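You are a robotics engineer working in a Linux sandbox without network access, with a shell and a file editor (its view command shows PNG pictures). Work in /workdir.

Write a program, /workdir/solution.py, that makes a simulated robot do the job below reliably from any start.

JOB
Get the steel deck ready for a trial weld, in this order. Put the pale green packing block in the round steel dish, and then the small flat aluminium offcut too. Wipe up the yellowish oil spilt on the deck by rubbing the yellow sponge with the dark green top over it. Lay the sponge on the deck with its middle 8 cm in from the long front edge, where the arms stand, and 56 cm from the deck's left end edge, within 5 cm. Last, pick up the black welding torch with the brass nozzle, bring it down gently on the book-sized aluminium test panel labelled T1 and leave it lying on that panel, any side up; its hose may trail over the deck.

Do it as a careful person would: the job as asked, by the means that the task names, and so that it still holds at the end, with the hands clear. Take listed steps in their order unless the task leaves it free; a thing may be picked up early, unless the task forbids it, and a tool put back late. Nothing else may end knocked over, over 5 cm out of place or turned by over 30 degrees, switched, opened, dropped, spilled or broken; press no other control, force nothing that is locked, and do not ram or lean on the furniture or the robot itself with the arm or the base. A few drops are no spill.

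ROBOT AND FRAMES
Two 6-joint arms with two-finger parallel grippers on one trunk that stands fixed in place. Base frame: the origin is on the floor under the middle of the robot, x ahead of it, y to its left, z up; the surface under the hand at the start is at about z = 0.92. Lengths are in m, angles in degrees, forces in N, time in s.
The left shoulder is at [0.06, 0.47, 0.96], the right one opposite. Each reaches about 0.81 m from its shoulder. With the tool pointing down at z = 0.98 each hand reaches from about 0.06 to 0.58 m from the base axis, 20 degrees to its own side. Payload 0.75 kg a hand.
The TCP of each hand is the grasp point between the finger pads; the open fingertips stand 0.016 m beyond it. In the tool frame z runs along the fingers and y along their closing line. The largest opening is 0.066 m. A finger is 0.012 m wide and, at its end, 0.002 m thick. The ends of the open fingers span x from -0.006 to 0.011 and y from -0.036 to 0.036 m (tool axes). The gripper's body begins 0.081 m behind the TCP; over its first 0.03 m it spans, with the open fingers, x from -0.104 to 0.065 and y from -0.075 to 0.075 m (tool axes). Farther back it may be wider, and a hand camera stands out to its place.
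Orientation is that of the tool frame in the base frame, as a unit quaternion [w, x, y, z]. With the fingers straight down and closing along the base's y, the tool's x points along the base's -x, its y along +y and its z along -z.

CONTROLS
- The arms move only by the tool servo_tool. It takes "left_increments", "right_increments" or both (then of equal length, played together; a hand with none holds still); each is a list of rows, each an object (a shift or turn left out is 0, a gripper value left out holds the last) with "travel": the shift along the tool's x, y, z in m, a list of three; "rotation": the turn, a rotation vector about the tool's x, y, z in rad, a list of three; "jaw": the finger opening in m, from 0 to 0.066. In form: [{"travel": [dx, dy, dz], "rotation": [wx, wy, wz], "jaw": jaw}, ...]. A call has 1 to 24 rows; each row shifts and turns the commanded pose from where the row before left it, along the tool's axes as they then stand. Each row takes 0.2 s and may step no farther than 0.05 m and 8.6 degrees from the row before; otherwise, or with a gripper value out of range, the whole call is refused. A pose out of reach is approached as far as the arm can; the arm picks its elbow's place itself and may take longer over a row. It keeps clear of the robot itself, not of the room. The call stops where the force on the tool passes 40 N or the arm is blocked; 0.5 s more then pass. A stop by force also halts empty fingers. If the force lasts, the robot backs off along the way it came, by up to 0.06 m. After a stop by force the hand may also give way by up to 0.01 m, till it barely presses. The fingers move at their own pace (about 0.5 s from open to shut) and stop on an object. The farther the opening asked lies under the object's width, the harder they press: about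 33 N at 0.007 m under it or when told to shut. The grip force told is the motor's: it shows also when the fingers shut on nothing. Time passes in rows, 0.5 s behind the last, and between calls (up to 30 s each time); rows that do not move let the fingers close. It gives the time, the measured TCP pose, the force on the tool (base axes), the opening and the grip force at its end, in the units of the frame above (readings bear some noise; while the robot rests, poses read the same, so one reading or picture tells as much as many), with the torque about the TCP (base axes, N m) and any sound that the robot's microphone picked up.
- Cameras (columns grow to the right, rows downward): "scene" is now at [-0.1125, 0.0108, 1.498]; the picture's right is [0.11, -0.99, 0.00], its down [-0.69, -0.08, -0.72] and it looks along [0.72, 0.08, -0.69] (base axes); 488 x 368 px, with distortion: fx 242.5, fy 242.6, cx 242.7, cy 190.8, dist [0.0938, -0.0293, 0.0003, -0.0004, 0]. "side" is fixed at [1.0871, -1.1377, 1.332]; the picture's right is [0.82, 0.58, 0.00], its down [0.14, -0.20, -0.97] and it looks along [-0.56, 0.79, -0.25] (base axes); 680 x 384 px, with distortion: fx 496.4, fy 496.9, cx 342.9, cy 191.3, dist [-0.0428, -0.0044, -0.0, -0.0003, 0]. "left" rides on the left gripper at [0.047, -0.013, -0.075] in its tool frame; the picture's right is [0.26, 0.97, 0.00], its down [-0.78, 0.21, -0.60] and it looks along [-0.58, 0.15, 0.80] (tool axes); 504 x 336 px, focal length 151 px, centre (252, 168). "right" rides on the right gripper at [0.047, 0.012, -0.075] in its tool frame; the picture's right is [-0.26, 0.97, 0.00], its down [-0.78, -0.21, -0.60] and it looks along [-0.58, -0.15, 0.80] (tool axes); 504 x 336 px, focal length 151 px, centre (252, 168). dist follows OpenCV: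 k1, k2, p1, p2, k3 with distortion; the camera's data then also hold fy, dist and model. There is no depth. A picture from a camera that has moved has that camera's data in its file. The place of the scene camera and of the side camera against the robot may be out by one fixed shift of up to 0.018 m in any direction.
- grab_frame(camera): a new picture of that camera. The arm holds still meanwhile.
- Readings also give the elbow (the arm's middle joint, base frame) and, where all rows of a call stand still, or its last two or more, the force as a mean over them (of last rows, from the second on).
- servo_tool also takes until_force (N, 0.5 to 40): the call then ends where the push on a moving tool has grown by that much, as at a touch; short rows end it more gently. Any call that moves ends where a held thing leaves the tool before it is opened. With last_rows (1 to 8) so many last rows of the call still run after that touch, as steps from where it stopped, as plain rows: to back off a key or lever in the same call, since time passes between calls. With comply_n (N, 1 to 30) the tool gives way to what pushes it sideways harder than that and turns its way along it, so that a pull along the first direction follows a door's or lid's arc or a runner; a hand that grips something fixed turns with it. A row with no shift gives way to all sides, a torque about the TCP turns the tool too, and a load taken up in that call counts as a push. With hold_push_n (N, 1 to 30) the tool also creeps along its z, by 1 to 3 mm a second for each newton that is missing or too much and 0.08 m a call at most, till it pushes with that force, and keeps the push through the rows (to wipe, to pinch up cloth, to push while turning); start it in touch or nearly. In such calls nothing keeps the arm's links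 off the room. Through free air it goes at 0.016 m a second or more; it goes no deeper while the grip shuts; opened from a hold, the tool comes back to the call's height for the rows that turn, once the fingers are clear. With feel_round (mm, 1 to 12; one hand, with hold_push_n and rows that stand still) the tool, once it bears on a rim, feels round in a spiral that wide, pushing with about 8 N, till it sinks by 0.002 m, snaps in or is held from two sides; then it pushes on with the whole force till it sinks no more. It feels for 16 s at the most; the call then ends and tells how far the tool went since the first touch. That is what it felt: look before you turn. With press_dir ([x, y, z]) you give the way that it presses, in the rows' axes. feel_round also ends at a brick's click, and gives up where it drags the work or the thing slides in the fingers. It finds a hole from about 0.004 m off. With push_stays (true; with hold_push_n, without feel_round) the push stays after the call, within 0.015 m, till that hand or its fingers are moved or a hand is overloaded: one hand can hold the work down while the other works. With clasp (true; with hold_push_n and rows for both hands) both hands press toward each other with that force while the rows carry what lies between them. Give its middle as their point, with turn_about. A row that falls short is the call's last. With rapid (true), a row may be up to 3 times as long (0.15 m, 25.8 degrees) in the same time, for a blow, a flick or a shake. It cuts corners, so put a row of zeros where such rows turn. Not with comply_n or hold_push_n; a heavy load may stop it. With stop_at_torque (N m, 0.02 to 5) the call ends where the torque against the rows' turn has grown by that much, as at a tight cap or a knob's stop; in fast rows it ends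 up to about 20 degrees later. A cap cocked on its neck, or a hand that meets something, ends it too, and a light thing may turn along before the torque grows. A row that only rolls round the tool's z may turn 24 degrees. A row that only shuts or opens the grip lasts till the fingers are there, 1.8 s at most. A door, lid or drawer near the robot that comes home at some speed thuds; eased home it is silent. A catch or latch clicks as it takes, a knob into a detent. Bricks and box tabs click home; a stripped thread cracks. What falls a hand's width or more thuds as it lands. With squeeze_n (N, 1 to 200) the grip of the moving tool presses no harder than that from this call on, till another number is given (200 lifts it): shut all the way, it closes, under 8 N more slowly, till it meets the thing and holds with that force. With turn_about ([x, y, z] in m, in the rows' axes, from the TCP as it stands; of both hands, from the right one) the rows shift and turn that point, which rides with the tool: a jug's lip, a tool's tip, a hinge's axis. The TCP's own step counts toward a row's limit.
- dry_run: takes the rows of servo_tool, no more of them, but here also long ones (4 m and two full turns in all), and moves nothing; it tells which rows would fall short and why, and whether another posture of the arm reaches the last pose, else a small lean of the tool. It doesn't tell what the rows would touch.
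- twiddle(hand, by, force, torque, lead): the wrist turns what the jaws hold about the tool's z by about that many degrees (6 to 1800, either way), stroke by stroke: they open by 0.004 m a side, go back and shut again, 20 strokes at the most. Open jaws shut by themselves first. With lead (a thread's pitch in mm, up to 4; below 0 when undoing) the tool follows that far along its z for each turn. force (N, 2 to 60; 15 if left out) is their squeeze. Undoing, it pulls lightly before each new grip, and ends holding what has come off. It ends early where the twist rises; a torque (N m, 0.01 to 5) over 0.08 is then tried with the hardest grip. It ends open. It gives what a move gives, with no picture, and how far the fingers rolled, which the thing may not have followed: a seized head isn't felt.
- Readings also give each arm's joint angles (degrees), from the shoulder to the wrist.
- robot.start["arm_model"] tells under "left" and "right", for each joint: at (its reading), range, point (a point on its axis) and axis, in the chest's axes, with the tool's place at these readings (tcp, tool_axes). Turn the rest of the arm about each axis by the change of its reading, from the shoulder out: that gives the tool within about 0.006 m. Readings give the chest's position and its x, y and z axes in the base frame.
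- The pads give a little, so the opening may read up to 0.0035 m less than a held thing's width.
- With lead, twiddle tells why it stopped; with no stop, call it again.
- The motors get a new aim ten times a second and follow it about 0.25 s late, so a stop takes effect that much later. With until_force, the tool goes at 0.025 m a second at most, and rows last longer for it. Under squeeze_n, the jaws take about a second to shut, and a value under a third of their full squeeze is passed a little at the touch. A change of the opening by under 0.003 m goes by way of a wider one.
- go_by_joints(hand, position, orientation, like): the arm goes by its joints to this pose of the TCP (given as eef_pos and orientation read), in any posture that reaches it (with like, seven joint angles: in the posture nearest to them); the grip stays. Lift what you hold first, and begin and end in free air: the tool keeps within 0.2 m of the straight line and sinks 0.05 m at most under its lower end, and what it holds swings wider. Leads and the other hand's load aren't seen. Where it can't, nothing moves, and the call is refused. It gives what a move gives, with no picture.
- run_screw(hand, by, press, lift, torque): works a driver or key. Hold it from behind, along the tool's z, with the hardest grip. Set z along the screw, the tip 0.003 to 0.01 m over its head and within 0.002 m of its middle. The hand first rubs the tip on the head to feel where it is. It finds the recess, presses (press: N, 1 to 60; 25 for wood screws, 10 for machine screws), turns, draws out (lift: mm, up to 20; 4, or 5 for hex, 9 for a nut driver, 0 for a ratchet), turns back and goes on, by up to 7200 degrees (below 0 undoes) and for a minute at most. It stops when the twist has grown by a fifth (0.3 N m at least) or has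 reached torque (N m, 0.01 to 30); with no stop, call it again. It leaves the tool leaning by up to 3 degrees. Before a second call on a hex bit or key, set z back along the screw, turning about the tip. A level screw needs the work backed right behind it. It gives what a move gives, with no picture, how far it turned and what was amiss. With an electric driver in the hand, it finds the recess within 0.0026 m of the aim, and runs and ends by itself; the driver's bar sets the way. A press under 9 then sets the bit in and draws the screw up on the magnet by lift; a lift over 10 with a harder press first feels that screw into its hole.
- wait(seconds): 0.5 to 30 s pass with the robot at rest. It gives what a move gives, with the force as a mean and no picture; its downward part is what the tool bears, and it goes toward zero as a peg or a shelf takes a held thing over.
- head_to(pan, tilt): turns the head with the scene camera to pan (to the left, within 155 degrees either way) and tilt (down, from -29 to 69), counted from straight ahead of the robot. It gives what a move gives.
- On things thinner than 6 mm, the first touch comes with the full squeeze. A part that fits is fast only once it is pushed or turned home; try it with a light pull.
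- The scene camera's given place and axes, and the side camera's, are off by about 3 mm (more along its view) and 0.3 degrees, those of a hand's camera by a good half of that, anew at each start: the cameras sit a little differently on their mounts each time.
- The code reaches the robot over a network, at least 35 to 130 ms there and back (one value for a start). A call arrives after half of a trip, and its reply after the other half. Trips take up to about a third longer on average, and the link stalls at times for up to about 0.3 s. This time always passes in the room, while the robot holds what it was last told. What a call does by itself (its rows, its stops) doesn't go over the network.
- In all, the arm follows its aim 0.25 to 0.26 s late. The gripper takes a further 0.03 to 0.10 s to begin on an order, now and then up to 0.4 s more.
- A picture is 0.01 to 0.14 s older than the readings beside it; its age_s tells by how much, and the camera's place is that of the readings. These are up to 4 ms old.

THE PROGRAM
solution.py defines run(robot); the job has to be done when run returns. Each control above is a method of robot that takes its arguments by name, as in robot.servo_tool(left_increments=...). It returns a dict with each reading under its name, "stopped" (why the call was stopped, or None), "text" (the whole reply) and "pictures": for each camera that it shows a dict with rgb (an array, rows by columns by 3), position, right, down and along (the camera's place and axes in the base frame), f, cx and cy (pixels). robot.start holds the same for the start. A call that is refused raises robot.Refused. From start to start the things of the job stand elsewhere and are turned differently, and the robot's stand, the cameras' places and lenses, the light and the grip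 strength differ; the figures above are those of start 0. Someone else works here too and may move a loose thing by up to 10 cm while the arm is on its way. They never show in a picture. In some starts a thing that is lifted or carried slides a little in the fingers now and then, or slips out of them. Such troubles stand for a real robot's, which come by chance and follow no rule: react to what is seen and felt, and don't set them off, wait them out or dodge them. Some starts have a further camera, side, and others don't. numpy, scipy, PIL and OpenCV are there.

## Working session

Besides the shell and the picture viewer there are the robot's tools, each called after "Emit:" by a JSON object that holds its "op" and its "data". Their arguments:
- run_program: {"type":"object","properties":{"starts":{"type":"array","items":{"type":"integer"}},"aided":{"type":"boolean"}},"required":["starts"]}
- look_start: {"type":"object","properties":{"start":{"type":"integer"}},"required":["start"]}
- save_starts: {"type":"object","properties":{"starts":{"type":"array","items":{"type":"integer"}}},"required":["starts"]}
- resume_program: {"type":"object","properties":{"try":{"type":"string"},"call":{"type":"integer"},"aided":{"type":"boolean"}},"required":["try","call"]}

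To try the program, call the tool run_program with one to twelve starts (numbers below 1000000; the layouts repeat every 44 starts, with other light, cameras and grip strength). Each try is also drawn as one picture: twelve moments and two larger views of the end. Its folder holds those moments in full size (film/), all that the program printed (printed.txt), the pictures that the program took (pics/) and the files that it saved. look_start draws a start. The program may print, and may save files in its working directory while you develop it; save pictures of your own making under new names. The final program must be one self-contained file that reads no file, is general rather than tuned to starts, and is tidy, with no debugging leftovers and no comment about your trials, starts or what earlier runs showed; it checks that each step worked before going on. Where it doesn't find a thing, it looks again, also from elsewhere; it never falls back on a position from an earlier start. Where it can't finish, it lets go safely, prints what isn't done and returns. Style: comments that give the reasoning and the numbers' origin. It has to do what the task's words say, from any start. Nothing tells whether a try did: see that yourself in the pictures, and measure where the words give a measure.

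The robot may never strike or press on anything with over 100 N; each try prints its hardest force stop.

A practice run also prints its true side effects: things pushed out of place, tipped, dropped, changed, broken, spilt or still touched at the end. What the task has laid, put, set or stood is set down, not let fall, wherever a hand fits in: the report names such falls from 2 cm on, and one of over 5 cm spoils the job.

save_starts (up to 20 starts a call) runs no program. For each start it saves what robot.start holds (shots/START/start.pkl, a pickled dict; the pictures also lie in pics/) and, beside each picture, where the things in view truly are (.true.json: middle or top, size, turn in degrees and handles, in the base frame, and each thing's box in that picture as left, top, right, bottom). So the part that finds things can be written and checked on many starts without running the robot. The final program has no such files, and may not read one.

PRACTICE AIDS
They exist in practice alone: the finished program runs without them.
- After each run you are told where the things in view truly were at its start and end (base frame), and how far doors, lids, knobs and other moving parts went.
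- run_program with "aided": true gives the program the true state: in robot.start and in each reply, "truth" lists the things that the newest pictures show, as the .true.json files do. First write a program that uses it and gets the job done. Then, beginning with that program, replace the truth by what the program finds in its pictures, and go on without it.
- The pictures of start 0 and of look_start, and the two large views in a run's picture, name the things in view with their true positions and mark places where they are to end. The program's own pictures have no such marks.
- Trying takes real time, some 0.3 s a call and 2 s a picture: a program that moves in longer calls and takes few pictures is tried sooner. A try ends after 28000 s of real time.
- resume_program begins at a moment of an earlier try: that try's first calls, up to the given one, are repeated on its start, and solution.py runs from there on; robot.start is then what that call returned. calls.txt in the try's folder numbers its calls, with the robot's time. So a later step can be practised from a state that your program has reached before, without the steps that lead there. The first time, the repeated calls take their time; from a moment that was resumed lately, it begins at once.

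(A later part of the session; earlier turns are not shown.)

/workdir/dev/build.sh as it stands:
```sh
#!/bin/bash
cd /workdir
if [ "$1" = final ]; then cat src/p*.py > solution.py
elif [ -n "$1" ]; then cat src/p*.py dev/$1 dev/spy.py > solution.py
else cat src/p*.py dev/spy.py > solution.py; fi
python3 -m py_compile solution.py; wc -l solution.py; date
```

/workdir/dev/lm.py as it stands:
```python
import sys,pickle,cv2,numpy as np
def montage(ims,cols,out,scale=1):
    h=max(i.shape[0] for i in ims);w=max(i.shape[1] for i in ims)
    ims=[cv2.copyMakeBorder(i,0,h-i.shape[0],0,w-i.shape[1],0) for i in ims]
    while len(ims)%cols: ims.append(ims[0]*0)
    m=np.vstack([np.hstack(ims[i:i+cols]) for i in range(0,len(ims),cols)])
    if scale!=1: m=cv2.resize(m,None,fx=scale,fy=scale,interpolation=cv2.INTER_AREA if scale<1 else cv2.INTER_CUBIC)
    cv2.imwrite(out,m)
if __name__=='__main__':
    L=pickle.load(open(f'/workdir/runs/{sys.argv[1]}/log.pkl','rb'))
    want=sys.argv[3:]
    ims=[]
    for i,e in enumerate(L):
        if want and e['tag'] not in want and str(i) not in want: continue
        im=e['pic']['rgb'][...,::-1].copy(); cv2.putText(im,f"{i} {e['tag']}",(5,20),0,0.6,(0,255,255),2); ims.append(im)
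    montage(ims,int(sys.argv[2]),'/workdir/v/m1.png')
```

```bash
cd /workdir; cat runs/039_start2213/out.txt | cut -c1-220 | head -150; ls runs/039_start2213/pics | grep png | tr '\n' ' '
```

```text
> put_in_dish block
> survey panel dish
  #1 46.4 l1  [0.2721, 0.4698, 1.1464] d[2, 0, -4] t[0.0, 0.8] F[3, 2, -2] e98 j0,108 w=0.066 g=0.0 
  #2 47.2 l0 {'position': [0.27, 0.47, 1.15]} [0.2721, 0.4697, 1.1464] d[2, 0, -4] t[0.1, 0.7] F[4, 0, 2] e98 j-0,108 w=0.066 g=0.2 
  #3 48.0 r1  [0.2694, -0.47, 1.1494] d[-1, 0, -1] t[-0.1, 0.2] F[-9, 0, -11] e97 j-0,108 w=0.066 g=0.1 
  #4 48.8 r0 {'position': [0.27, -0.47, 1.15]} [0.2695, -0.4701, 1.1495] d[-1, 0, 0] t[-0.1, 0.2] F[0, 0, 4] e97 j-0,108 w=0.066 g=0.0 
  #6 PIC 0 scene survey:panel
  #8 PIC 1 scene survey:panel
  #10 PIC 2 scene survey:panel
  #12 PIC 3 scene survey:panel
  #14 PIC 4 scene survey:panel
      oil [(560, [0.493, 0.101])]
   known panelP(0.380,-0.212,0.920,-78 w150) dishP(0.388,0.307,0.920,0) blockP(0.323,-0.018,0.920,44 w40) spongeP(0.612,0.197,0.920,155 w60) torchP(0.762,-0.259,0.920,-48 w36) nozzleP(0.609,-0.146,0.920,-2 w22) corner P(
> take block .
  #15 65.5 l18  [0.2986, 0.0529, 1.0432] d[2, 2, -7] t[0.7, 0.2] F[-12, 18, -8] e62 j15,94 w=0.066 g=0.1 
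  #16 67.0 l4  [0.338, -0.0035, 1.003] d[1, 1, -7] t[0.8, 0.3] F[-18, 26, -10] e36 j15,99 w=0.066 g=0.1 
> sight left block
  #17 PIC 5 left sight:block
      find_block 0.92 P(0.312,-0.025,0.920,42 w40) [-1.1 -5.3] -0.5
      find_block 0.87 P(0.307,-0.021,0.942,42 w40) [-1.7  3.7] 4.9
< sight P(0.312,-0.025,0.920,42 w40)
  #18 69.5 l2  [0.331, 0.006, 1.0145] d[5, -4, -27] t[1.9, 1.2] F[17, -24, 5] e37 j15,102 w=0.066 g=0.1 
  #19 70.5 l2  [0.3241, 0.0156, 1.0351] d[4, -3, -26] t[1.9, 1.1] F[19, -26, 8] e39 j15,103 w=0.066 g=0.0 
  #20 74.7 l18  [0.2748, 0.4678, 1.1432] d[5, -2, -7] t[-0.3, 1.6] F[2, 0, -8] e98 j0,108 w=0.066 g=0.1 
  #21 75.5 l0 {'position': [0.27, 0.47, 1.15]} [0.2738, 0.4699, 1.1449] d[4, 0, -5] t[0.0, 1.4] F[8, 2, 4] e97 j0,108 w=0.066 g=0.1 
  #22 78.3 r11  [0.2741, -0.0653, 1.0407] d[2, -5, -9] t[-1.3, 0.7] F[-3, -12, -3] e108 j-32,40 w=0.066 g=0.0 
  #23 79.5 r3  [0.275, -0.0608, 0.9903] d[2, 0, 0] t[-0.5, 0.1] F[1, 2, 6] e114 j-42,31 w=0.066 g=0.0 
> sight right block
  #24 PIC 6 right sight:block
      find_block 0.95 P(0.317,-0.027,0.920,44 w40) [1.1 1. ] 4.8
      find_block 0.40 P(0.296,-0.073,0.942,139 w40) [-2.1  0.3] -4.1
< sight P(0.317,-0.027,0.920,44 w40)
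> grasp right G(block right p45 r0 o0) P(0.317,-0.027,0.920,44 w40)
  #25 81.1 r2  [0.2916, -0.0543, 0.9672] d[0, -3, -6] t[-0.7, 0.5] F[-4, -8, 2] e114 j-41,25 w=0.066 g=0.0 
  #26 81.9 r1  [0.292, -0.0524, 0.965] d[0, -4, -8] t[-0.8, 0.5] F[-4, -14, -1] e114 j-42,26 w=0.066 g=0.1 
> sight right block
  #27 PIC 7 right sight:block
      find_block 0.96 P(0.317,-0.026,0.920,44 w40) [0.7 1.1] 4.9
      find_block 0.65 P(0.310,-0.033,0.942,-134 w40) [ 3.5 -3. ] 16.9
< sight P(0.317,-0.026,0.920,44 w40)
  #28 83.7 r4  [0.3147, -0.0305, 0.9571] d[-3, -4, -9] t[-0.9, 0.5] F[-7, -12, 0] e108 j-39,25 w=0.058 g=0.0 
  #29 84.7 r1  [0.3163, -0.0262, 0.9614] d[-3, -4, -7] t[-0.6, 0.6] F[-6, -14, -2] e107 j-38,25 w=0.058 g=0.0 
  #30 85.5 r1  [0.3184, -0.024, 0.956] d[-1, -2, -1] t[-0.5, 0.1] F[0, 3, 7] e107 j-40,24 w=0.058 g=0.1 
  #31 86.3 r1  [0.3188, -0.023, 0.9456] d[-1, -1, -3] t[-0.4, 0.1] F[1, 3, 7] e107 j-43,23 w=0.058 g=0.1 
  #32 87.1 r1  [0.3192, -0.0229, 0.9424] d[0, -1, -2] t[-0.5, 0.1] F[0, 3, 6] e108 j-44,23 w=0.058 g=0.1 
  #33 87.9 r1  [0.3189, -0.0229, 0.9384] d[-1, -1, -2] t[-0.4, 0.1] F[0, 4, 7] e108 j-45,22 w=0.058 g=0.1 
  #34 88.7 r1  [0.3191, -0.0232, 0.936] d[-1, -1, 0] t[-0.3, 0.1] F[-1, 4, 8] e108 j-46,22 w=0.058 g=0.1 
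  #35 89.5 r1  [0.3194, -0.0229, 0.9359] d[0, -1, 4] t[-0.0, -0.5] F[-1, 2, 13] e109 j-48,21 w=0.0581 g=0.5 
  #36 90.3 r1  [0.3198, -0.0225, 0.9358] d[0, 0, 7] t[0.4, -0.7] F[-5, -2, 16] e109 j-50,21 w=0.0582 g=0.5 
  #37 91.2 r1  [0.3193, -0.0227, 0.9355] d[0, 0, 3] t[0.3, -0.5] F[-4, -7, 8] e109 j-49,21 w=0.0582 g=0.3 
  #38 93.5 r1 {'squeeze_n': 8} [0.3247, -0.026, 0.9358] d[5, -4, 3] t[0.0, -0.7] F[2, -2, 11] e109 j-49,21 w=0.039 g=8.2 
  #39 94.3 r1  [0.3247, -0.026, 0.9358] d[5, -4, 3] t[0.0, -0.7] F[2, -2, 11] e109 j-49,21 w=0.039 g=8.1 
< take (G(block right p45 r0 o0),12.841)
> stage G(block right p-45 r0 o0) (0.16,0.04,0.072) . .
> carry G(block right p-45 r0 o0) P(0.465,-0.065,0.920,-75 w40)
  #40 97.0 r8  [0.3188, -0.0247, 0.9764] d[-1, -2, -27] t[-2.5, 1.5] F[1, -1, -10] e103 j-31,31 w=0.0388 g=7.3 
  #41 98.3 r4  [0.3185, -0.0233, 1.0071] d[-1, -1, -27] t[-2.4, 1.6] F[0, 0, -10] e99 j-27,35 w=0.0388 g=7.2 
  #42 102.5 r18  [0.4618, -0.0687, 1.0043] d[-1, -2, -11] t[-1.0, 0.3] F[-17, -10, -4] e62 j44,76 w=0.0388 g=6.5 
> set_down G(block right p-45 r0 o0) P(0.465,-0.065,0.920,-75 w40)
  #43 103.5 r2  [0.4648, -0.0666, 0.9893] d[0, -2, -7] t[-0.7, 0.2] F[4, 2, 6] e63 j45,74 w=0.0387 g=7.0 
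  #44 104.3 r1  [0.4644, -0.0667, 0.9775] d[-1, -2, -7] t[-0.7, 0.2] F[5, 2, 6] e64 j45,72 w=0.0387 g=7.1 
  #45 105.1 r1  [0.4644, -0.0665, 0.9665] d[-1, -2, -6] t[-0.6, 0.3] F[4, 3, 5] e66 j46,71 w=0.0387 g=7.2 
  #46 105.9 r1  [0.4644, -0.0665, 0.9627] d[-1, -2, -6] t[-0.6, 0.3] F[5, 2, 5] e66 j46,71 w=0.0387 g=6.2 
  #47 106.7 r1  [0.4649, -0.0662, 0.9589] d[0, -1, -6] t[-0.6, 0.3] F[4, 2, 6] e66 j46,70 w=0.0387 g=6.8 
  #48 107.5 r1  [0.4659, -0.0659, 0.9557] d[1, -1, -5] t[-0.6, 0.2] F[4, 1, 5] e66 j46,70 w=0.0387 g=6.6 
  #49 108.3 r1  [0.466, -0.066, 0.9515] d[1, -1, -5] t[-0.6, 0.2] F[4, 3, 5] e67 j46,69 w=0.0387 g=6.8 
  #50 109.1 r1  [0.466, -0.0656, 0.9474] d[1, -1, -5] t[-0.6, 0.2] F[4, 2, 5] e67 j46,69 w=0.0387 g=7.0 
  #51 109.9 r1  [0.4653, -0.0651, 0.9456] d[0, 0, -3] t[-0.3, 0.1] F[6, 3, 8] e68 j47,68 w=0.0385 g=5.7 
  #52 110.7 r1  [0.465, -0.0645, 0.9444] d[0, 0, 0] t[0.2, 0.2] F[8, 4, 9] e68 j47,68 w=0.0383 g=5.6 
  #53 111.5 r1  [0.465, -0.0643, 0.9417] d[0, 1, 1] t[0.3, 0.1] F[10, 6, 9] e69 j48,67 w=0.0382 g=4.3 
  #54 112.2 r1  [0.465, -0.0644, 0.9414] d[0, 1, 5] t[0.4, -0.0] F[3, 1, 11] e69 j48,67 w=0.0376 g=8.6 
  #55 113.0 r1  [0.4651, -0.0643, 0.9414] d[0, 1, 1] t[0.4, 0.1] F[-6, -4, 5] e69 j48,67 w=0.0376 g=8.2 
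  #56 114.5 r1 {'squeeze_n': 200} [0.4651, -0.0642, 0.9415] d[0, 1, 1] t[0.4, 0.1] F[-1, 0, -1] e69 j48,67 w=0.0426 g=0.1 
  #57 115.4 r1 {'squeeze_n': 200} [0.465, -0.0643, 0.9414] d[0, 1, 1] t[0.4, 0.1] F[-1, 1, -1] e69 j48,67 w=0.0476 g=0.0 
  #58 117.0 r5  [0.4645, -0.0662, 0.9599] d[-1, -1, -25] t[-1.2, 1.0] F[-6, -3, -6] e64 j45,72 w=0.0476 g=0.1 
  #59 118.2 r3  [0.4648, -0.0658, 0.9767] d[0, -1, -33] t[-1.4, 1.4] F[-1, 1, -9] e61 j45,75 w=0.0476 g=0.1 
  #60 119.0 r1  [0.4641, -0.0658, 0.9853] d[0, 0, -33] t[-1.4, 1.4] F[-2, -1, -9] e60 j44,76 w=0.0476 g=0.0 
  #61 120.0 r2  [0.4707, -0.0855, 1.0078] d[0, 0, -32] t[-1.3, 1.6] F[-3, 0, -8] e59 j44,80 w=0.0476 g=0.1 
< put_in_dish False
> put_in_dish block
> nudge block P(0.465,-0.064,0.920,-75 w40)
  #62 121.0 r2  [0.4614, -0.0916, 1.0384] d[3, 1, -28] t[-1.1, 1.3] F[5, 4, -5] e59 j44,82 w=0.0476 g=0.1 
  #63 125.0 r17  [0.425, -0.1041, 1.0292] d[2, 3, -21] t[-2.1, 2.2] F[14, 14, 4] e88 j0,49 w=0.0656 g=0.0 
  #64 126.0 r2  [0.4236, -0.1053, 1.0135] d[1, 1, -16] t[-1.7, 1.7] F[10, 10, 4] e91 j0,46 w=0.0656 g=0.1 
> sight right block [ 0.465 -0.064  0.92 ]
  #65 PIC 8 right sight:block
      find_block 0.82 P(0.470,-0.053,0.920,106 w40) [ 1.9 -1.3] 3.4
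      find_block 0.48 P(0.473,-0.051,0.942,105 w40) [ 3.7 -3.5] 22.2
< sight P(0.470,-0.053,0.920,106 w40)
  #66 128.3 r5  [0.4489, -0.0156, 1.0229] d[-1, -4, -10] t[-1.0, 1.0] F[-13, -17, -6] e66 j-4,54 w=0.0 g=25.1 
  #67 129.9 r5  [0.4497, -0.0122, 0.9835] d[0, -1, -5] t[-0.6, 0.6] F[3, 3, 7] e71 j-4,47 w=0.0 g=24.9 
  #68 130.7 r1  [0.4483, -0.012, 0.9827] d[-1, -1, -9] t[-0.9, 0.8] F[-12, -15, -4] e71 j-4,47 w=0.0 g=25.3 
  #69 131.5 r1  [0.4482, -0.0122, 0.9843] d[-2, -2, -12] t[-1.1, 1.1] F[-14, -16, -5] e71 j-4,48 w=0.0 g=25.4 
  #70 132.3 r1  [0.4492, -0.0112, 0.9895] d[-2, -1, -10] t[-1.0, 0.9] F[-15, -17, -6] e70 j-4,49 w=0.0 g=25.3 
  #71 134.1 r6  [0.4569, -0.0322, 0.9694] d[-1, 2, -29] t[-2.4, 2.2] F[16, 19, 2] e74 j-2,47 w=0.0 g=24.7 
  #72 136.1 r7  [0.465, -0.0587, 0.9919] d[0, 3, -25] t[-1.9, 1.7] F[15, 16, 0] e76 j-0,48 w=0.0 g=24.8 
  #73 137.8 r6  [0.469, -0.0853, 0.9869] d[0, 1, -26] t[-2.0, 2.1] F[16, 16, 2] e81 j2,46 w=0.0 g=25.0 
  #74 138.8 r2  [0.4655, -0.0768, 0.9996] d[-1, -2, -24] t[-1.8, 1.8] F[-6, -7, -7] e79 j1,48 w=0.0 g=25.2 
> survey panel dish
  #75 139.8 r2  [0.4668, -0.0737, 1.0288] d[1, 1, -29] t[-2.0, 2.0] F[-4, -4, -8] e73 j1,54 w=0.0 g=24.8 
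  #76 142.9 r12  [0.2748, -0.4684, 1.1416] d[5, 2, -8] t[0.1, 1.1] F[4, 2, -3] e98 j0,107 w=0.066 g=0.1 
  #77 143.7 r0 {'position': [0.27, -0.47, 1.15]} [0.2729, -0.4698, 1.1421] d[3, 0, -8] t[0.1, 1.6] F[1, 1, -9] e98 j0,108 w=0.066 g=0.1 
  #79 PIC 9 scene survey:panel
   known panelP(0.369,-0.219,0.920,-78 w150) dishP(0.376,0.301,0.920,0) spongeP(0.602,0.190,0.920,155 w60) torchP(0.750,-0.265,0.920,-48 w36) nozzleP(0.598,-0.153,0.920,-1 w22) blockP(0.474,-0.091,0.920,102 w40) corner P
> take block .
  #80 151.4 r13  [0.4511, -0.1444, 1.0436] d[-1, -5, -6] t[-0.9, 0.3] F[-18, -11, -9] e62 j23,86 w=0.066 g=0.0 
  #81 152.6 r3  [0.48, -0.1262, 0.9978] d[-1, -4, -8] t[-1.1, 0.8] F[-20, -12, -5] e57 j23,84 w=0.066 g=0.0 
> sight right block
  #82 PIC 10 right sight:block
      find_block 0.94 P(0.473,-0.092,0.920,104 w40) [-1.5 -1.2] 6.0
      find_block 0.54 P(0.474,-0.091,0.942,104 w40) [-0.1 -1.9] 25.8
< sight P(0.473,-0.092,0.920,104 w40)
> grasp right G(block right p25 r0 o0) P(0.473,-0.092,0.920,104 w40)
  #83 154.0 r2  [0.4806, -0.1141, 0.9801] d[2, -2, -4] t[-0.7, 0.1] F[5, 2, 7] e57 j24,81 w=0.066 g=0.1 
  #84 154.8 r1  [0.4784, -0.1121, 0.9772] d[2, -2, -6] t[-0.7, 0.3] F[7, 3, 7] e58 j24,81 w=0.066 g=0.1 
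> sight right block
  #85 PIC 11 right sight:block
      find_block 0.95 P(0.473,-0.092,0.920,104 w40) [-1.2 -1. ] 4.6
      find_block 0.55 P(0.474,-0.091,0.942,104 w40) [-0.4 -1.5] 25.7
< sight P(0.473,-0.092,0.920,104 w40)
  #86 156.4 r3  [0.4722, -0.0939, 0.9577] d[-1, -2, -9] t[-0.7, 0.8] F[-19, -15, -4] e58 j24,78 w=0.058 g=0.2 
  #87 157.2 r1  [0.4738, -0.0911, 0.9613] d[0, -1, -8] t[-0.4, 0.4] F[-21, -16, -6] e57 j24,78 w=0.058 g=0.1 
  #88 157.9 r1  [0.4749, -0.0902, 0.9553] d[1, -1, -2] t[-0.3, 0.1] F[5, 3, 6] e58 j24,77 w=0.058 g=0.1 
  #89 158.7 r1  [0.4749, -0.0901, 0.9484] d[1, 0, -2] t[-0.3, 0.1] F[5, 2, 6] e58 j24,76 w=0.058 g=0.1 
  #90 159.5 r1  [0.4747, -0.0905, 0.9432] d[1, -1, -3] t[-0.2, 0.2] F[5, 2, 6] e60 j24,75 w=0.058 g=0.1 
  #91 160.3 r1  [0.4743, -0.0905, 0.9403] d[1, -1, -2] t[-0.2, 0.2] F[4, 2, 7] e60 j24,75 w=0.058 g=0.1 
  #92 161.1 r1  [0.4748, -0.0905, 0.9382] d[1, -1, 0] t[0.0, 0.2] F[10, 5, 13] e60 j24,74 w=0.0583 g=1.7 
  #93 161.9 r1  [0.4751, -0.0906, 0.9381] d[2, -1, 4] t[0.4, 0.2] F[15, 6, 18] e61 j25,74 w=0.0586 g=2.0 
  #94 162.7 r1  [0.4751, -0.0906, 0.9381] d[2, -1, 0] t[0.4, 0.2] F[1, -1, 11] e61 j25,74 w=0.0586 g=2.0 
  #95 165.5 r1 {'squeeze_n': 8} [0.4735, -0.09, 0.938] d[0, 0, 0] t[-0.0, 0.4] F[-20, -14, 1] e60 j24,74 w=0.039 g=8.0 
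  #96 166.3 r1  [0.4735, -0.0899, 0.938] d[0, 0, 0] t[-0.0, 0.4] F[-18, -13, 1] e60 j24,74 w=0.039 g=7.5 
< take (G(block right p25 r0 o0),5.934)
> stage G(block right p25 r0 o0) (0.072,0.04,0.016) .
> carry G(block right p25 r0 o0) P(0.315,0.025,0.920,90 w40)
  #97 168.6 r6  [0.4589, -0.1012, 0.9626] d[1, -1, -27] t[-1.5, 1.9] F[19, 12, -2] e62 j24,79 w=0.0389 g=7.8 
  #98 169.8 r3  [0.4511, -0.1065, 0.985] d[1, -1, -31] t[-1.8, 2.4] F[-1, 0, -9] e61 j24,82 w=0.0389 g=7.7 
  #99 171.2 r13  [0.4282, -0.0827, 0.992] d[113, -108, -5] t[-1.9, 5.9] F[-17, -14, -6] e64 j22,78 w=0.0277 g=0.1 stopped in row 5 (right hand): the held thing left the tool; the commanded pose is now the measured one
<! carry the right hand lost its grip
<! stage the right hand lost its grip
<! put_in_dish the right hand lost its grip
> let_go
  #100 173.3 r1 {'squeeze_n': 200} [0.4286, -0.0831, 0.9921] d[0, 0, 0] t[-0.0, -0.1] F[2, 1, 1] e64 j22,78 w=0.066 g=0.1 
  #101 174.9 r5  [0.4189, -0.0902, 1.0156] d[1, 1, -20] t[-0.9, 1.2] F[-1, -1, -8] e62 j22,83 w=0.066 g=0.0 
  #102 176.1 r3  [0.4149, -0.0938, 1.0356] d[3, 1, -21] t[-0.9, 1.2] F[-2, -1, -10] e60 j22,86 w=0.066 g=0.1 
  #103 177.1 r1  [0.4147, -0.094, 1.0368] d[2, 1, -20] t[-1.0, 1.2] F[-2, 0, -9] e60 j22,86 w=0.04 g=0.0 
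  #104 178.1 r2  [0.4175, -0.1062, 1.064] d[1, 0, -20] t[-1.0, 1.1] F[-1, 0, -8] e56 j22,91 w=0.066 g=0.1 
> put_in_dish block
> survey panel dish
  #105 181.2 r13  [0.2747, -0.4713, 1.1449] d[5, -1, -5] t[1.3, 0.0] F[8, 0, 4] e98 j1,107 w=0.066 g=0.1 
  #106 182.1 r0 {'position': [0.27, -0.47, 1.15]} [0.2714, -0.4702, 1.145] d[1, 0, -5] t[0.2, 0.9] F[0, -3, -7] e98 j0,108 w=0.066 g=0.0 
042_scene.png 048_scene.png 050_scene.png 052_scene.png 054_scene.png 056_scene.png 060_left.png 069_right.png 072_right.png 117_right.png 134_scene.png 138_right.png 141_right.png 167_scene.png 170_left.png 174_left.png 198_scene.png 201_left.png 205_left.png 223_left.png 241_left.png 
```

View /workdir/runs/039_start2213/film.png

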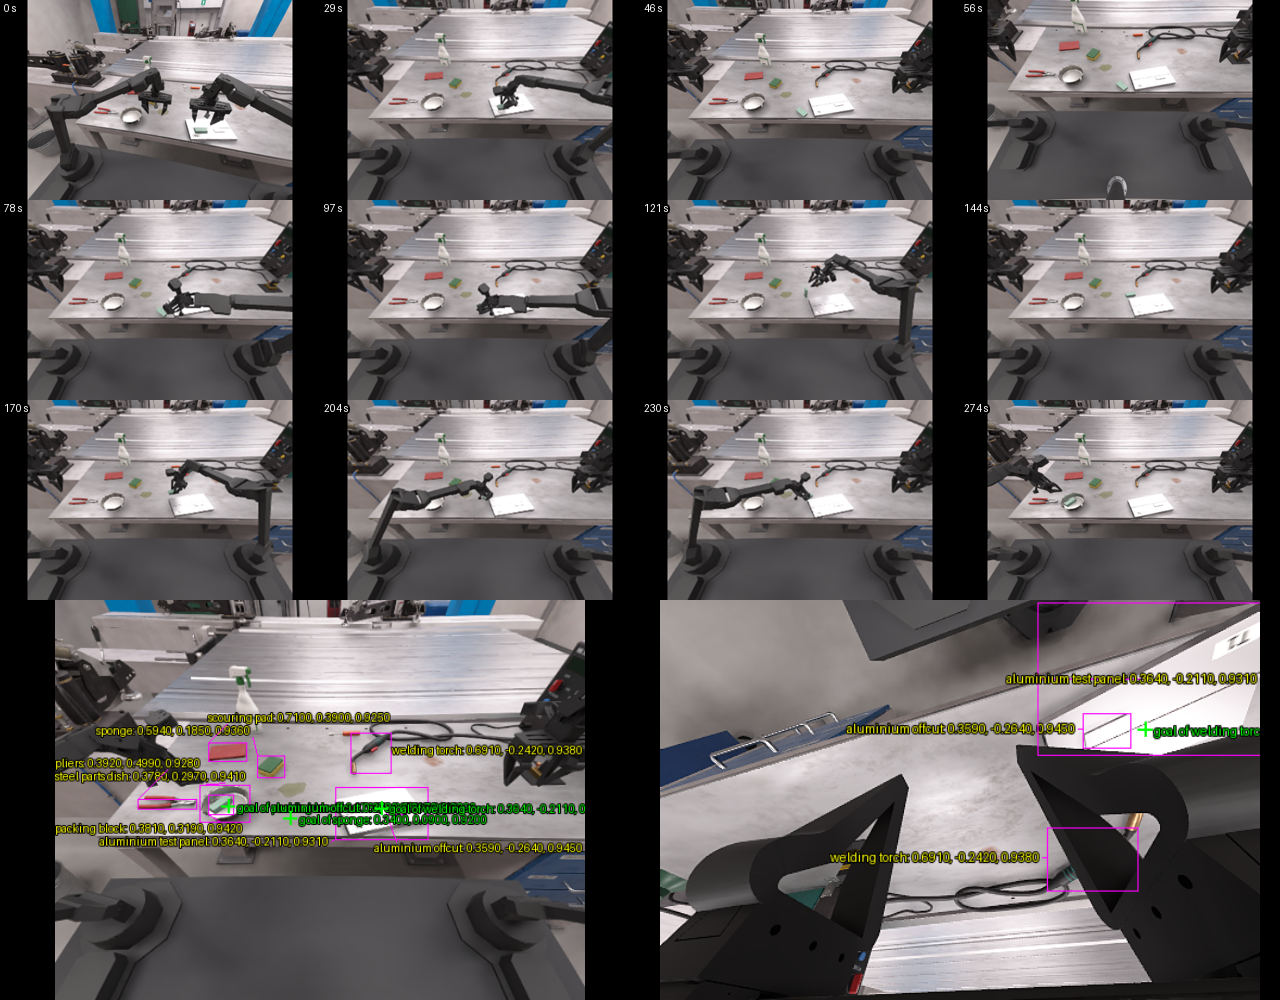

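```bash
cd /workdir; dev/build.sh final; cp solution.py dev/final_v4.py; rm -rf src_bak9; cp -r src src_bak9; python3 -m pyflakes solution.py 2>&1 | head
```

```text
1860 solution.py
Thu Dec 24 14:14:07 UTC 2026
python3.13: No module named pyflakes
```

Emit:
{"op": "run_program", "data": {"starts": [2421,2424,2428,2432,2436,2442,2447,2452,2457,2462]}}

```text
start 2421: the program ran to its end; ended at 610 s after 421 calls; force stops 0; side effects: none; picture: runs/040_start2421/film.png
truly, at the start (base frame, m): packing block middle [0.348, -0.242, 0.95], turned 78.0 degrees; steel parts dish middle [0.298, 0.216, 0.941], turned 154.0 degrees; aluminium offcut middle [0.371, -0.134, 0.945], turned 78.0 degrees; sponge middle [0.522, 0.339, 0.936]; steel deck top [0.57, -0.15, 0.92], turned -90.0 degrees; welding torch middle [0.641, -0.292, 0.938], turned -90.0 degrees; aluminium test panel middle [0.341, -0.179, 0.931], turned 78.0 degrees; gas nozzle middle [0.541, -0.201, 0.93], turned -90.0 degrees; pliers middle [0.342, 0.449, 0.928], turned -90.0 degrees
truly, at the end (base frame, m): packing block middle [0.316, 0.228, 0.942], turned 143.0 degrees; steel parts dish middle [0.298, 0.216, 0.941], turned 154.0 degrees; aluminium offcut middle [0.288, 0.193, 0.937], turned 143.0 degrees; sponge middle [0.315, 0.047, 0.936]; steel deck top [0.57, -0.15, 0.92], turned -90.0 degrees; welding torch middle [0.331, -0.221, 0.955], turned -120.0 degrees; aluminium test panel middle [0.335, -0.174, 0.931], turned 79.0 degrees; pliers middle [0.342, 0.449, 0.928], turned -90.0 degrees; torch trigger middle [0.345, -0.241, 0.957], slid to -0.0 (shut 0.0, open 0.005); torch hose middle [0.473, -0.589, 0.94]; gas nozzle middle [0.292, -0.091, 0.954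], turned -121.0 degrees
truly, parts that move: torch trigger slides from 0 (shut) to 5 (open) mm: -0 at the start, -0 to -0 on the way, -0 at the end; spray bottle trigger turns from 0 (shut) to 20 (open) degrees: -0 at the start, -0 to -0 on the way, -0 at the end
Trying again: the right hand lost its grip
Trying again: the right hand lost its grip
All done.

start 2424: the program ran to its end; ended at 364 s after 297 calls; force stops 0; side effects: none; picture: runs/040_start2424/film.png
truly, at the start (base frame, m): packing block middle [0.354, -0.273, 0.95], turned -103.0 degrees; steel parts dish middle [0.307, 0.084, 0.941], turned 159.0 degrees; aluminium offcut middle [0.329, -0.38, 0.945], turned -103.0 degrees; sponge middle [0.475, 0.109, 0.936]; steel deck top [0.57, -0.3, 0.92], turned -90.0 degrees; welding torch middle [0.641, -0.442, 0.938], turned -90.0 degrees; aluminium test panel middle [0.36, -0.336, 0.931], turned -103.0 degrees; pliers middle [0.342, 0.299, 0.928], turned -90.0 degrees; gas nozzle middle [0.541, -0.351, 0.93], turned -90.0 degrees
truly, at the end (base frame, m): packing block middle [0.31, 0.073, 0.942], turned -116.0 degrees; steel parts dish middle [0.303, 0.085, 0.941], turned 160.0 degrees; aluminium offcut middle [0.27, 0.094, 0.937], turned -118.0 degrees; sponge middle [0.286, -0.125, 0.936]; steel deck top [0.57, -0.3, 0.92], turned -90.0 degrees; welding torch middle [0.348, -0.386, 0.955], turned -124.0 degrees; aluminium test panel middle [0.36, -0.336, 0.931], turned -103.0 degrees; torch trigger middle [0.36, -0.407, 0.956], slid to -0.0 (shut 0.0, open 0.005); pliers middle [0.342, 0.299, 0.928], turned -90.0 degrees; gas nozzle middle [0.318, -0.253, 0.953], turned -125.0 degrees; torch hose middle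 [0.469, -0.746, 0.94]
truly, parts that move: torch trigger slides from 0 (shut) to 5 (open) mm: -0 at the start, -0 to -0 on the way, -0 at the end; spray bottle trigger turns from 0 (shut) to 20 (open) degrees: -0 at the start, -0 to -0 on the way, -0 at the end
All done.

start 2428: the program ran to its end; ended at 544 s after 392 calls; force stops 0; side effects: none; picture: runs/040_start2428/film.png
truly, at the start (base frame, m): packing block middle [0.314, -0.224, 0.95], turned 97.0 degrees; steel parts dish middle [0.297, 0.3, 0.941], turned -84.0 degrees; aluminium offcut middle [0.301, -0.115, 0.945], turned 97.0 degrees; sponge middle [0.532, 0.336, 0.936]; steel deck top [0.57, -0.05, 0.92], turned -90.0 degrees; welding torch middle [0.641, -0.192, 0.938], turned -90.0 degrees; aluminium test panel middle [0.287, -0.167, 0.931], turned 97.0 degrees; gas nozzle middle [0.541, -0.101, 0.93], turned -90.0 degrees; pliers middle [0.342, 0.549, 0.928], turned -90.0 degrees; torch trigger middle [0.663, -0.202, 0.939], slid to -0.0 (shut 0.0, open 0.005)
truly, at the end (base frame, m): packing block middle [0.292, 0.287, 0.942], turned 142.0 degrees; steel parts dish middle [0.297, 0.3, 0.941], turned -84.0 degrees; aluminium offcut middle [0.323, 0.32, 0.937], turned 144.0 degrees; sponge middle [0.306, 0.144, 0.936]; steel deck top [0.57, -0.05, 0.92], turned -90.0 degrees; welding torch middle [0.289, -0.239, 0.951], turned -82.0 degrees; aluminium test panel middle [0.291, -0.165, 0.931], turned 96.0 degrees; pliers middle [0.342, 0.549, 0.928], turned -90.0 degrees; torch trigger middle [0.312, -0.247, 0.954], slid to -0.0 (shut 0.0, open 0.005); gas nozzle middle [0.18, -0.16, 0.945], turned -82.0 degrees; torch hose middle [0.594, -0.482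, 0.938]; brass earth block middle [0.506, -0.79, 0.958], turned -90.0 degrees; rubber pad middle [0.5, -0.79, 0.923], turned -88.0 degrees; scouring pad middle [0.66, 0.44, 0.925], turned -78.0 degrees
truly, parts that move: torch trigger slides from 0 (shut) to 5 (open) mm: -0 at the start, -0 to -0 on the way, -0 at the end; spray bottle trigger turns from 0 (shut) to 20 (open) degrees: -0 at the start, -0 to -0 on the way, -0 at the end
Trying again: the right hand lost its grip
Trying again: the right hand lost its grip
All done.

start 2432: the program ran to its end; ended at 474 s after 349 calls; force stops 0; side effects: none; picture: runs/040_start2432/film.png
truly, at the start (base frame, m): packing block middle [0.44, -0.193, 0.95], turned -164.0 degrees; steel parts dish middle [0.401, 0.196, 0.941], turned 92.0 degrees; aluminium offcut middle [0.334, -0.222, 0.945], turned -164.0 degrees; sponge middle [0.548, 0.209, 0.936]; steel deck top [0.62, -0.2, 0.92], turned -90.0 degrees; welding torch middle [0.691, -0.342, 0.938], turned -90.0 degrees; aluminium test panel middle [0.388, -0.228, 0.931], turned -164.0 degrees; gas nozzle middle [0.591, -0.251, 0.93], turned -90.0 degrees; pliers middle [0.392, 0.399, 0.928], turned -90.0 degrees
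truly, at the end (base frame, m): packing block middle [0.395, 0.184, 0.942], turned -35.0 degrees; steel parts dish middle [0.401, 0.196, 0.941], turned 93.0 degrees; aluminium offcut middle [0.422, 0.225, 0.937], turned -32.0 degrees; sponge middle [0.349, 0.002, 0.936]; steel deck top [0.62, -0.2, 0.92], turned -90.0 degrees; welding torch middle [0.423, -0.267, 0.955], turned -58.0 degrees; aluminium test panel middle [0.39, -0.231, 0.931], turned -163.0 degrees; pliers middle [0.392, 0.399, 0.928], turned -90.0 degrees; gas nozzle middle [0.289, -0.243, 0.954], turned -60.0 degrees; torch trigger middle [0.447, -0.265, 0.957], slid to -0.0 (shut 0.0, open 0.005)
truly, parts that move: torch trigger slides from 0 (shut) to 5 (open) mm: -0 at the start, -0 to -0 on the way, -0 at the end; spray bottle trigger turns from 0 (shut) to 20 (open) degrees: -0 at the start, -0 to -0 on the way, -0 at the end
Trying again: the left hand lost its grip
All done.

start 2436: the program ran to its end; ended at 580 s after 380 calls; force stops 0; side effects: none; picture: runs/040_start2436/film.png
truly, at the start (base frame, m): packing block middle [0.428, -0.189, 0.95], turned 77.0 degrees; steel parts dish middle [0.431, 0.262, 0.941], turned -106.0 degrees; aluminium offcut middle [0.452, -0.082, 0.945], turned 77.0 degrees; sponge middle [0.636, 0.214, 0.936]; steel deck top [0.62, -0.1, 0.92], turned -90.0 degrees; welding torch middle [0.691, -0.242, 0.938], turned -90.0 degrees; aluminium test panel middle [0.422, -0.126, 0.931], turned 77.0 degrees; brass earth block middle [0.556, -0.84, 0.958], turned -90.0 degrees; rubber pad middle [0.55, -0.84, 0.923], turned -88.0 degrees; pliers middle [0.392, 0.499, 0.928], turned -90.0 degrees
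truly, at the end (base frame, m): packing block middle [0.438, 0.285, 0.942], turned -24.0 degrees; steel parts dish middle [0.426, 0.271, 0.941], turned -106.0 degrees; aluminium offcut middle [0.418, 0.243, 0.937], turned 155.0 degrees; sponge middle [0.341, 0.089, 0.936]; steel deck top [0.62, -0.1, 0.92], turned -90.0 degrees; welding torch middle [0.405, -0.177, 0.955], turned -128.0 degrees; aluminium test panel middle [0.425, -0.128, 0.931], turned 79.0 degrees; pliers middle [0.392, 0.498, 0.928], turned -87.0 degrees; torch hose middle [0.517, -0.543, 0.94]; torch trigger middle [0.415, -0.199, 0.957], slid to -0.0 (shut 0.0, open 0.005)
truly, parts that move: torch trigger slides from 0 (shut) to 5 (open) mm: -0 at the start, -0 to -0 on the way, -0 at the end; spray bottle trigger turns from 0 (shut) to 20 (open) degrees: -0 at the start, -0 to -0 on the way, -0 at the end
Trying again: the right hand lost its grip
All done.

start 2442: the program ran to its end; ended at 455 s after 314 calls; force stops 1, the hardest at 40 N; side effects: none; picture: runs/040_start2442/film.png
truly, at the start (base frame, m): packing block middle [0.261, -0.331, 0.95], turned -18.0 degrees; steel parts dish middle [0.308, 0.153, 0.941], turned -99.0 degrees; aluminium offcut middle [0.365, -0.366, 0.945], turned -18.0 degrees; sponge middle [0.488, 0.17, 0.936]; steel deck top [0.57, -0.25, 0.92], turned -90.0 degrees; welding torch middle [0.641, -0.392, 0.938], turned -90.0 degrees; aluminium test panel middle [0.324, -0.331, 0.931], turned -18.0 degrees; pliers middle [0.342, 0.349, 0.928], turned -90.0 degrees; gas nozzle middle [0.54, -0.302, 0.93], turned -90.0 degrees
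truly, at the end (base frame, m): packing block middle [0.286, 0.145, 0.942], turned 120.0 degrees; steel parts dish middle [0.308, 0.153, 0.941], turned -99.0 degrees; aluminium offcut middle [0.325, 0.161, 0.937], turned 120.0 degrees; sponge middle [0.272, -0.072, 0.936]; steel deck top [0.57, -0.25, 0.92], turned -90.0 degrees; welding torch middle [0.336, -0.375, 0.955], turned -76.0 degrees; aluminium test panel middle [0.325, -0.328, 0.931], turned -17.0 degrees; torch trigger middle [0.359, -0.38, 0.956], slid to -0.0 (shut 0.0, open 0.005); gas nozzle middle [0.217, -0.31, 0.954], turned -77.0 degrees; pliers middle [0.342, 0.349, 0.928], turned -90.0 degrees
truly, parts that move: torch trigger slides from 0 (shut) to 5 (open) mm: -0 at the start, -0 to -0 on the way, -0 at the end; spray bottle trigger turns from 0 (shut) to 20 (open) degrees: -0 at the start, -0 to -0 on the way, -0 at the end
All done.

start 2447: the program ran to its end; ended at 331 s after 253 calls; force stops 0; side effects: none; picture: runs/040_start2447/film.png
truly, at the start (base frame, m): packing block middle [0.296, -0.298, 0.95], turned -76.0 degrees; steel parts dish middle [0.293, 0.068, 0.941], turned -164.0 degrees; aluminium offcut middle [0.323, -0.404, 0.945], turned -76.0 degrees; sponge middle [0.545, -0.017, 0.936]; steel deck top [0.57, -0.3, 0.92], turned -90.0 degrees; welding torch middle [0.641, -0.442, 0.938], turned -90.0 degrees; aluminium test panel middle [0.33, -0.351, 0.931], turned -76.0 degrees; pliers middle [0.342, 0.299, 0.928], turned -90.0 degrees; gas nozzle middle [0.54, -0.352, 0.93], turned -90.0 degrees; torch trigger middle [0.662, -0.453, 0.939], slid to -0.0 (shut 0.0, open 0.005); scouring pad middle [0.66, 0.19, 0.925], turned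 -78.0 degrees
truly, at the end (base frame, m): packing block middle [0.31, 0.061, 0.942], turned -119.0 degrees; steel parts dish middle [0.293, 0.067, 0.941], turned -164.0 degrees; aluminium offcut middle [0.272, 0.086, 0.937], turned -120.0 degrees; sponge middle [0.309, -0.103, 0.936]; steel deck top [0.57, -0.3, 0.92], turned -90.0 degrees; welding torch middle [0.339, -0.412, 0.951], turned -79.0 degrees; aluminium test panel middle [0.342, -0.348, 0.931], turned -74.0 degrees; torch trigger middle [0.362, -0.419, 0.954], slid to -0.0 (shut 0.0, open 0.005); gas nozzle middle [0.225, -0.338, 0.947], turned -82.0 degrees; pliers middle [0.342, 0.299, 0.928], turned -90.0 degrees
truly, parts that move: torch trigger slides from 0 (shut) to 5 (open) mm: -0 at the start, -0 to -0 on the way, -0 at the end; spray bottle trigger turns from 0 (shut) to 20 (open) degrees: -0 at the start, -0 to -0 on the way, -0 at the end
All done.

start 2452: the program ran to its end; ended at 456 s after 304 calls; force stops 0; side effects: none; picture: runs/040_start2452/film.png
truly, at the start (base frame, m): packing block middle [0.37, -0.211, 0.95], turned -98.0 degrees; steel parts dish middle [0.284, 0.08, 0.941], turned -8.0 degrees; aluminium offcut middle [0.354, -0.32, 0.945], turned -98.0 degrees; sponge middle [0.48, 0.1, 0.936]; steel deck top [0.57, -0.25, 0.92], turned -90.0 degrees; welding torch middle [0.641, -0.392, 0.938], turned -90.0 degrees; aluminium test panel middle [0.381, -0.273, 0.931], turned -98.0 degrees; gas nozzle middle [0.54, -0.302, 0.93], turned -90.0 degrees; pliers middle [0.342, 0.349, 0.928], turned -90.0 degrees
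truly, at the end (base frame, m): packing block middle [0.298, 0.06, 0.942], turned -120.0 degrees; steel parts dish middle [0.284, 0.079, 0.941], turned -7.0 degrees; aluminium offcut middle [0.262, 0.087, 0.937], turned -119.0 degrees; sponge middle [0.302, -0.082, 0.936]; steel deck top [0.57, -0.25, 0.92], turned -90.0 degrees; welding torch middle [0.366, -0.343, 0.954], turned -113.0 degrees; aluminium test panel middle [0.378, -0.287, 0.931], turned -98.0 degrees; torch trigger middle [0.381, -0.361, 0.956], slid to -0.0 (shut 0.0, open 0.005); pliers middle [0.342, 0.349, 0.928], turned -90.0 degrees; gas nozzle middle [0.312, -0.219, 0.952], turned -114.0 degrees; torch hose middle [0.514, -0.688, 0.94]
truly, parts that move: torch trigger slides from 0 (shut) to 5 (open) mm: -0 at the start, -0 to -0 on the way, -0 at the end; spray bottle trigger turns from 0 (shut) to 20 (open) degrees: -0 at the start, -0 to -0 on the way, -0 at the end
Trying again: the fingers have a poor hold of the offcut
All done.

start 2457: the program ran to its end; ended at 466 s after 325 calls; force stops 1, the hardest at 40 N; side effects: none; picture: runs/040_start2457/film.png
truly, at the start (base frame, m): packing block middle [0.383, -0.301, 0.95], turned 67.0 degrees; steel parts dish middle [0.392, 0.244, 0.941], turned -92.0 degrees; aluminium offcut middle [0.426, -0.2, 0.945], turned 67.0 degrees; sponge middle [0.549, 0.214, 0.936]; steel deck top [0.62, -0.1, 0.92], turned -90.0 degrees; welding torch middle [0.691, -0.242, 0.938], turned -90.0 degrees; aluminium test panel middle [0.388, -0.238, 0.931], turned 67.0 degrees; gas nozzle middle [0.591, -0.151, 0.93], turned -90.0 degrees
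truly, at the end (base frame, m): packing block middle [0.377, 0.226, 0.942], turned 139.0 degrees; steel parts dish middle [0.392, 0.244, 0.941], turned -92.0 degrees; aluminium offcut middle [0.401, 0.264, 0.937], turned 140.0 degrees; sponge middle [0.332, 0.073, 0.936]; steel deck top [0.62, -0.1, 0.92], turned -90.0 degrees; welding torch middle [0.374, -0.282, 0.955], turned -143.0 degrees; aluminium test panel middle [0.387, -0.238, 0.931], turned 66.0 degrees; pliers middle [0.392, 0.499, 0.928], turned -90.0 degrees; torch trigger middle [0.379, -0.305, 0.957], slid to -0.0 (shut 0.0, open 0.005); torch hose middle [0.456, -0.594, 0.938]; gas nozzle middle [0.387, -0.147, 0.954], turned -143.0 degrees
truly, parts that move: torch trigger slides from 0 (shut) to 5 (open) mm: -0 at the start, -0 to -0 on the way, -0 at the end; spray bottle trigger turns from 0 (shut) to 20 (open) degrees: -0 at the start, -0 to -0 on the way, -0 at the end
Trying again: the block has moved
All done.

start 2462: the program ran to its end; ended at 443 s after 321 calls; force stops 0; side effects: none; picture: runs/040_start2462/film.png
truly, at the start (base frame, m): packing block middle [0.295, -0.214, 0.95], turned -72.0 degrees; steel parts dish middle [0.357, 0.258, 0.941], turned -90.0 degrees; aluminium offcut middle [0.329, -0.319, 0.945], turned -72.0 degrees; sponge middle [0.609, 0.179, 0.936]; steel deck top [0.57, -0.15, 0.92], turned -90.0 degrees; welding torch middle [0.641, -0.292, 0.938], turned -90.0 degrees; aluminium test panel middle [0.333, -0.265, 0.931], turned -72.0 degrees; gas nozzle middle [0.54, -0.202, 0.93], turned -90.0 degrees; pliers middle [0.342, 0.449, 0.928], turned -90.0 degrees
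truly, at the end (base frame, m): packing block middle [0.346, 0.245, 0.942], turned -47.0 degrees; steel parts dish middle [0.357, 0.258, 0.941], turned -91.0 degrees; aluminium offcut middle [0.381, 0.277, 0.937], turned -45.0 degrees; sponge middle [0.299, 0.034, 0.936]; steel deck top [0.57, -0.15, 0.92], turned -90.0 degrees; welding torch middle [0.347, -0.34, 0.952], turned -77.0 degrees; aluminium test panel middle [0.335, -0.264, 0.931], turned -72.0 degrees; pliers middle [0.342, 0.449, 0.928], turned -90.0 degrees; torch trigger middle [0.37, -0.346, 0.954], slid to -0.0 (shut 0.0, open 0.005); gas nozzle middle [0.231, -0.27, 0.947], turned -79.0 degrees; torch hose middle [0.652, -0.576, 0.938]
truly, parts that move: torch trigger slides from 0 (shut) to 5 (open) mm: -0 at the start, -0 to -0 on the way, -0 at the end; spray bottle trigger turns from 0 (shut) to 20 (open) degrees: -0 at the start, -0 to -0 on the way, -0 at the end
All done.
```

```bash
cd /workdir/dev; cat oilend.py; python3 oilend.py 040
```

```text
import sys,glob,cv2,numpy as np
from lm import montage
ims=[]
for r in sorted(glob.glob(f'/workdir/runs/{sys.argv[1]}_*')):
    f=sorted(glob.glob(r+'/pics/*_scene.png'))[-1]
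    im=cv2.resize(cv2.imread(f)[120:250,140:380],(672,364),interpolation=cv2.INTER_CUBIC)
    cv2.putText(im,r[-4:],(5,20),0,0.6,(0,255,255),2);ims.append(im)
montage(ims,3,'/workdir/v/m1.png')
```

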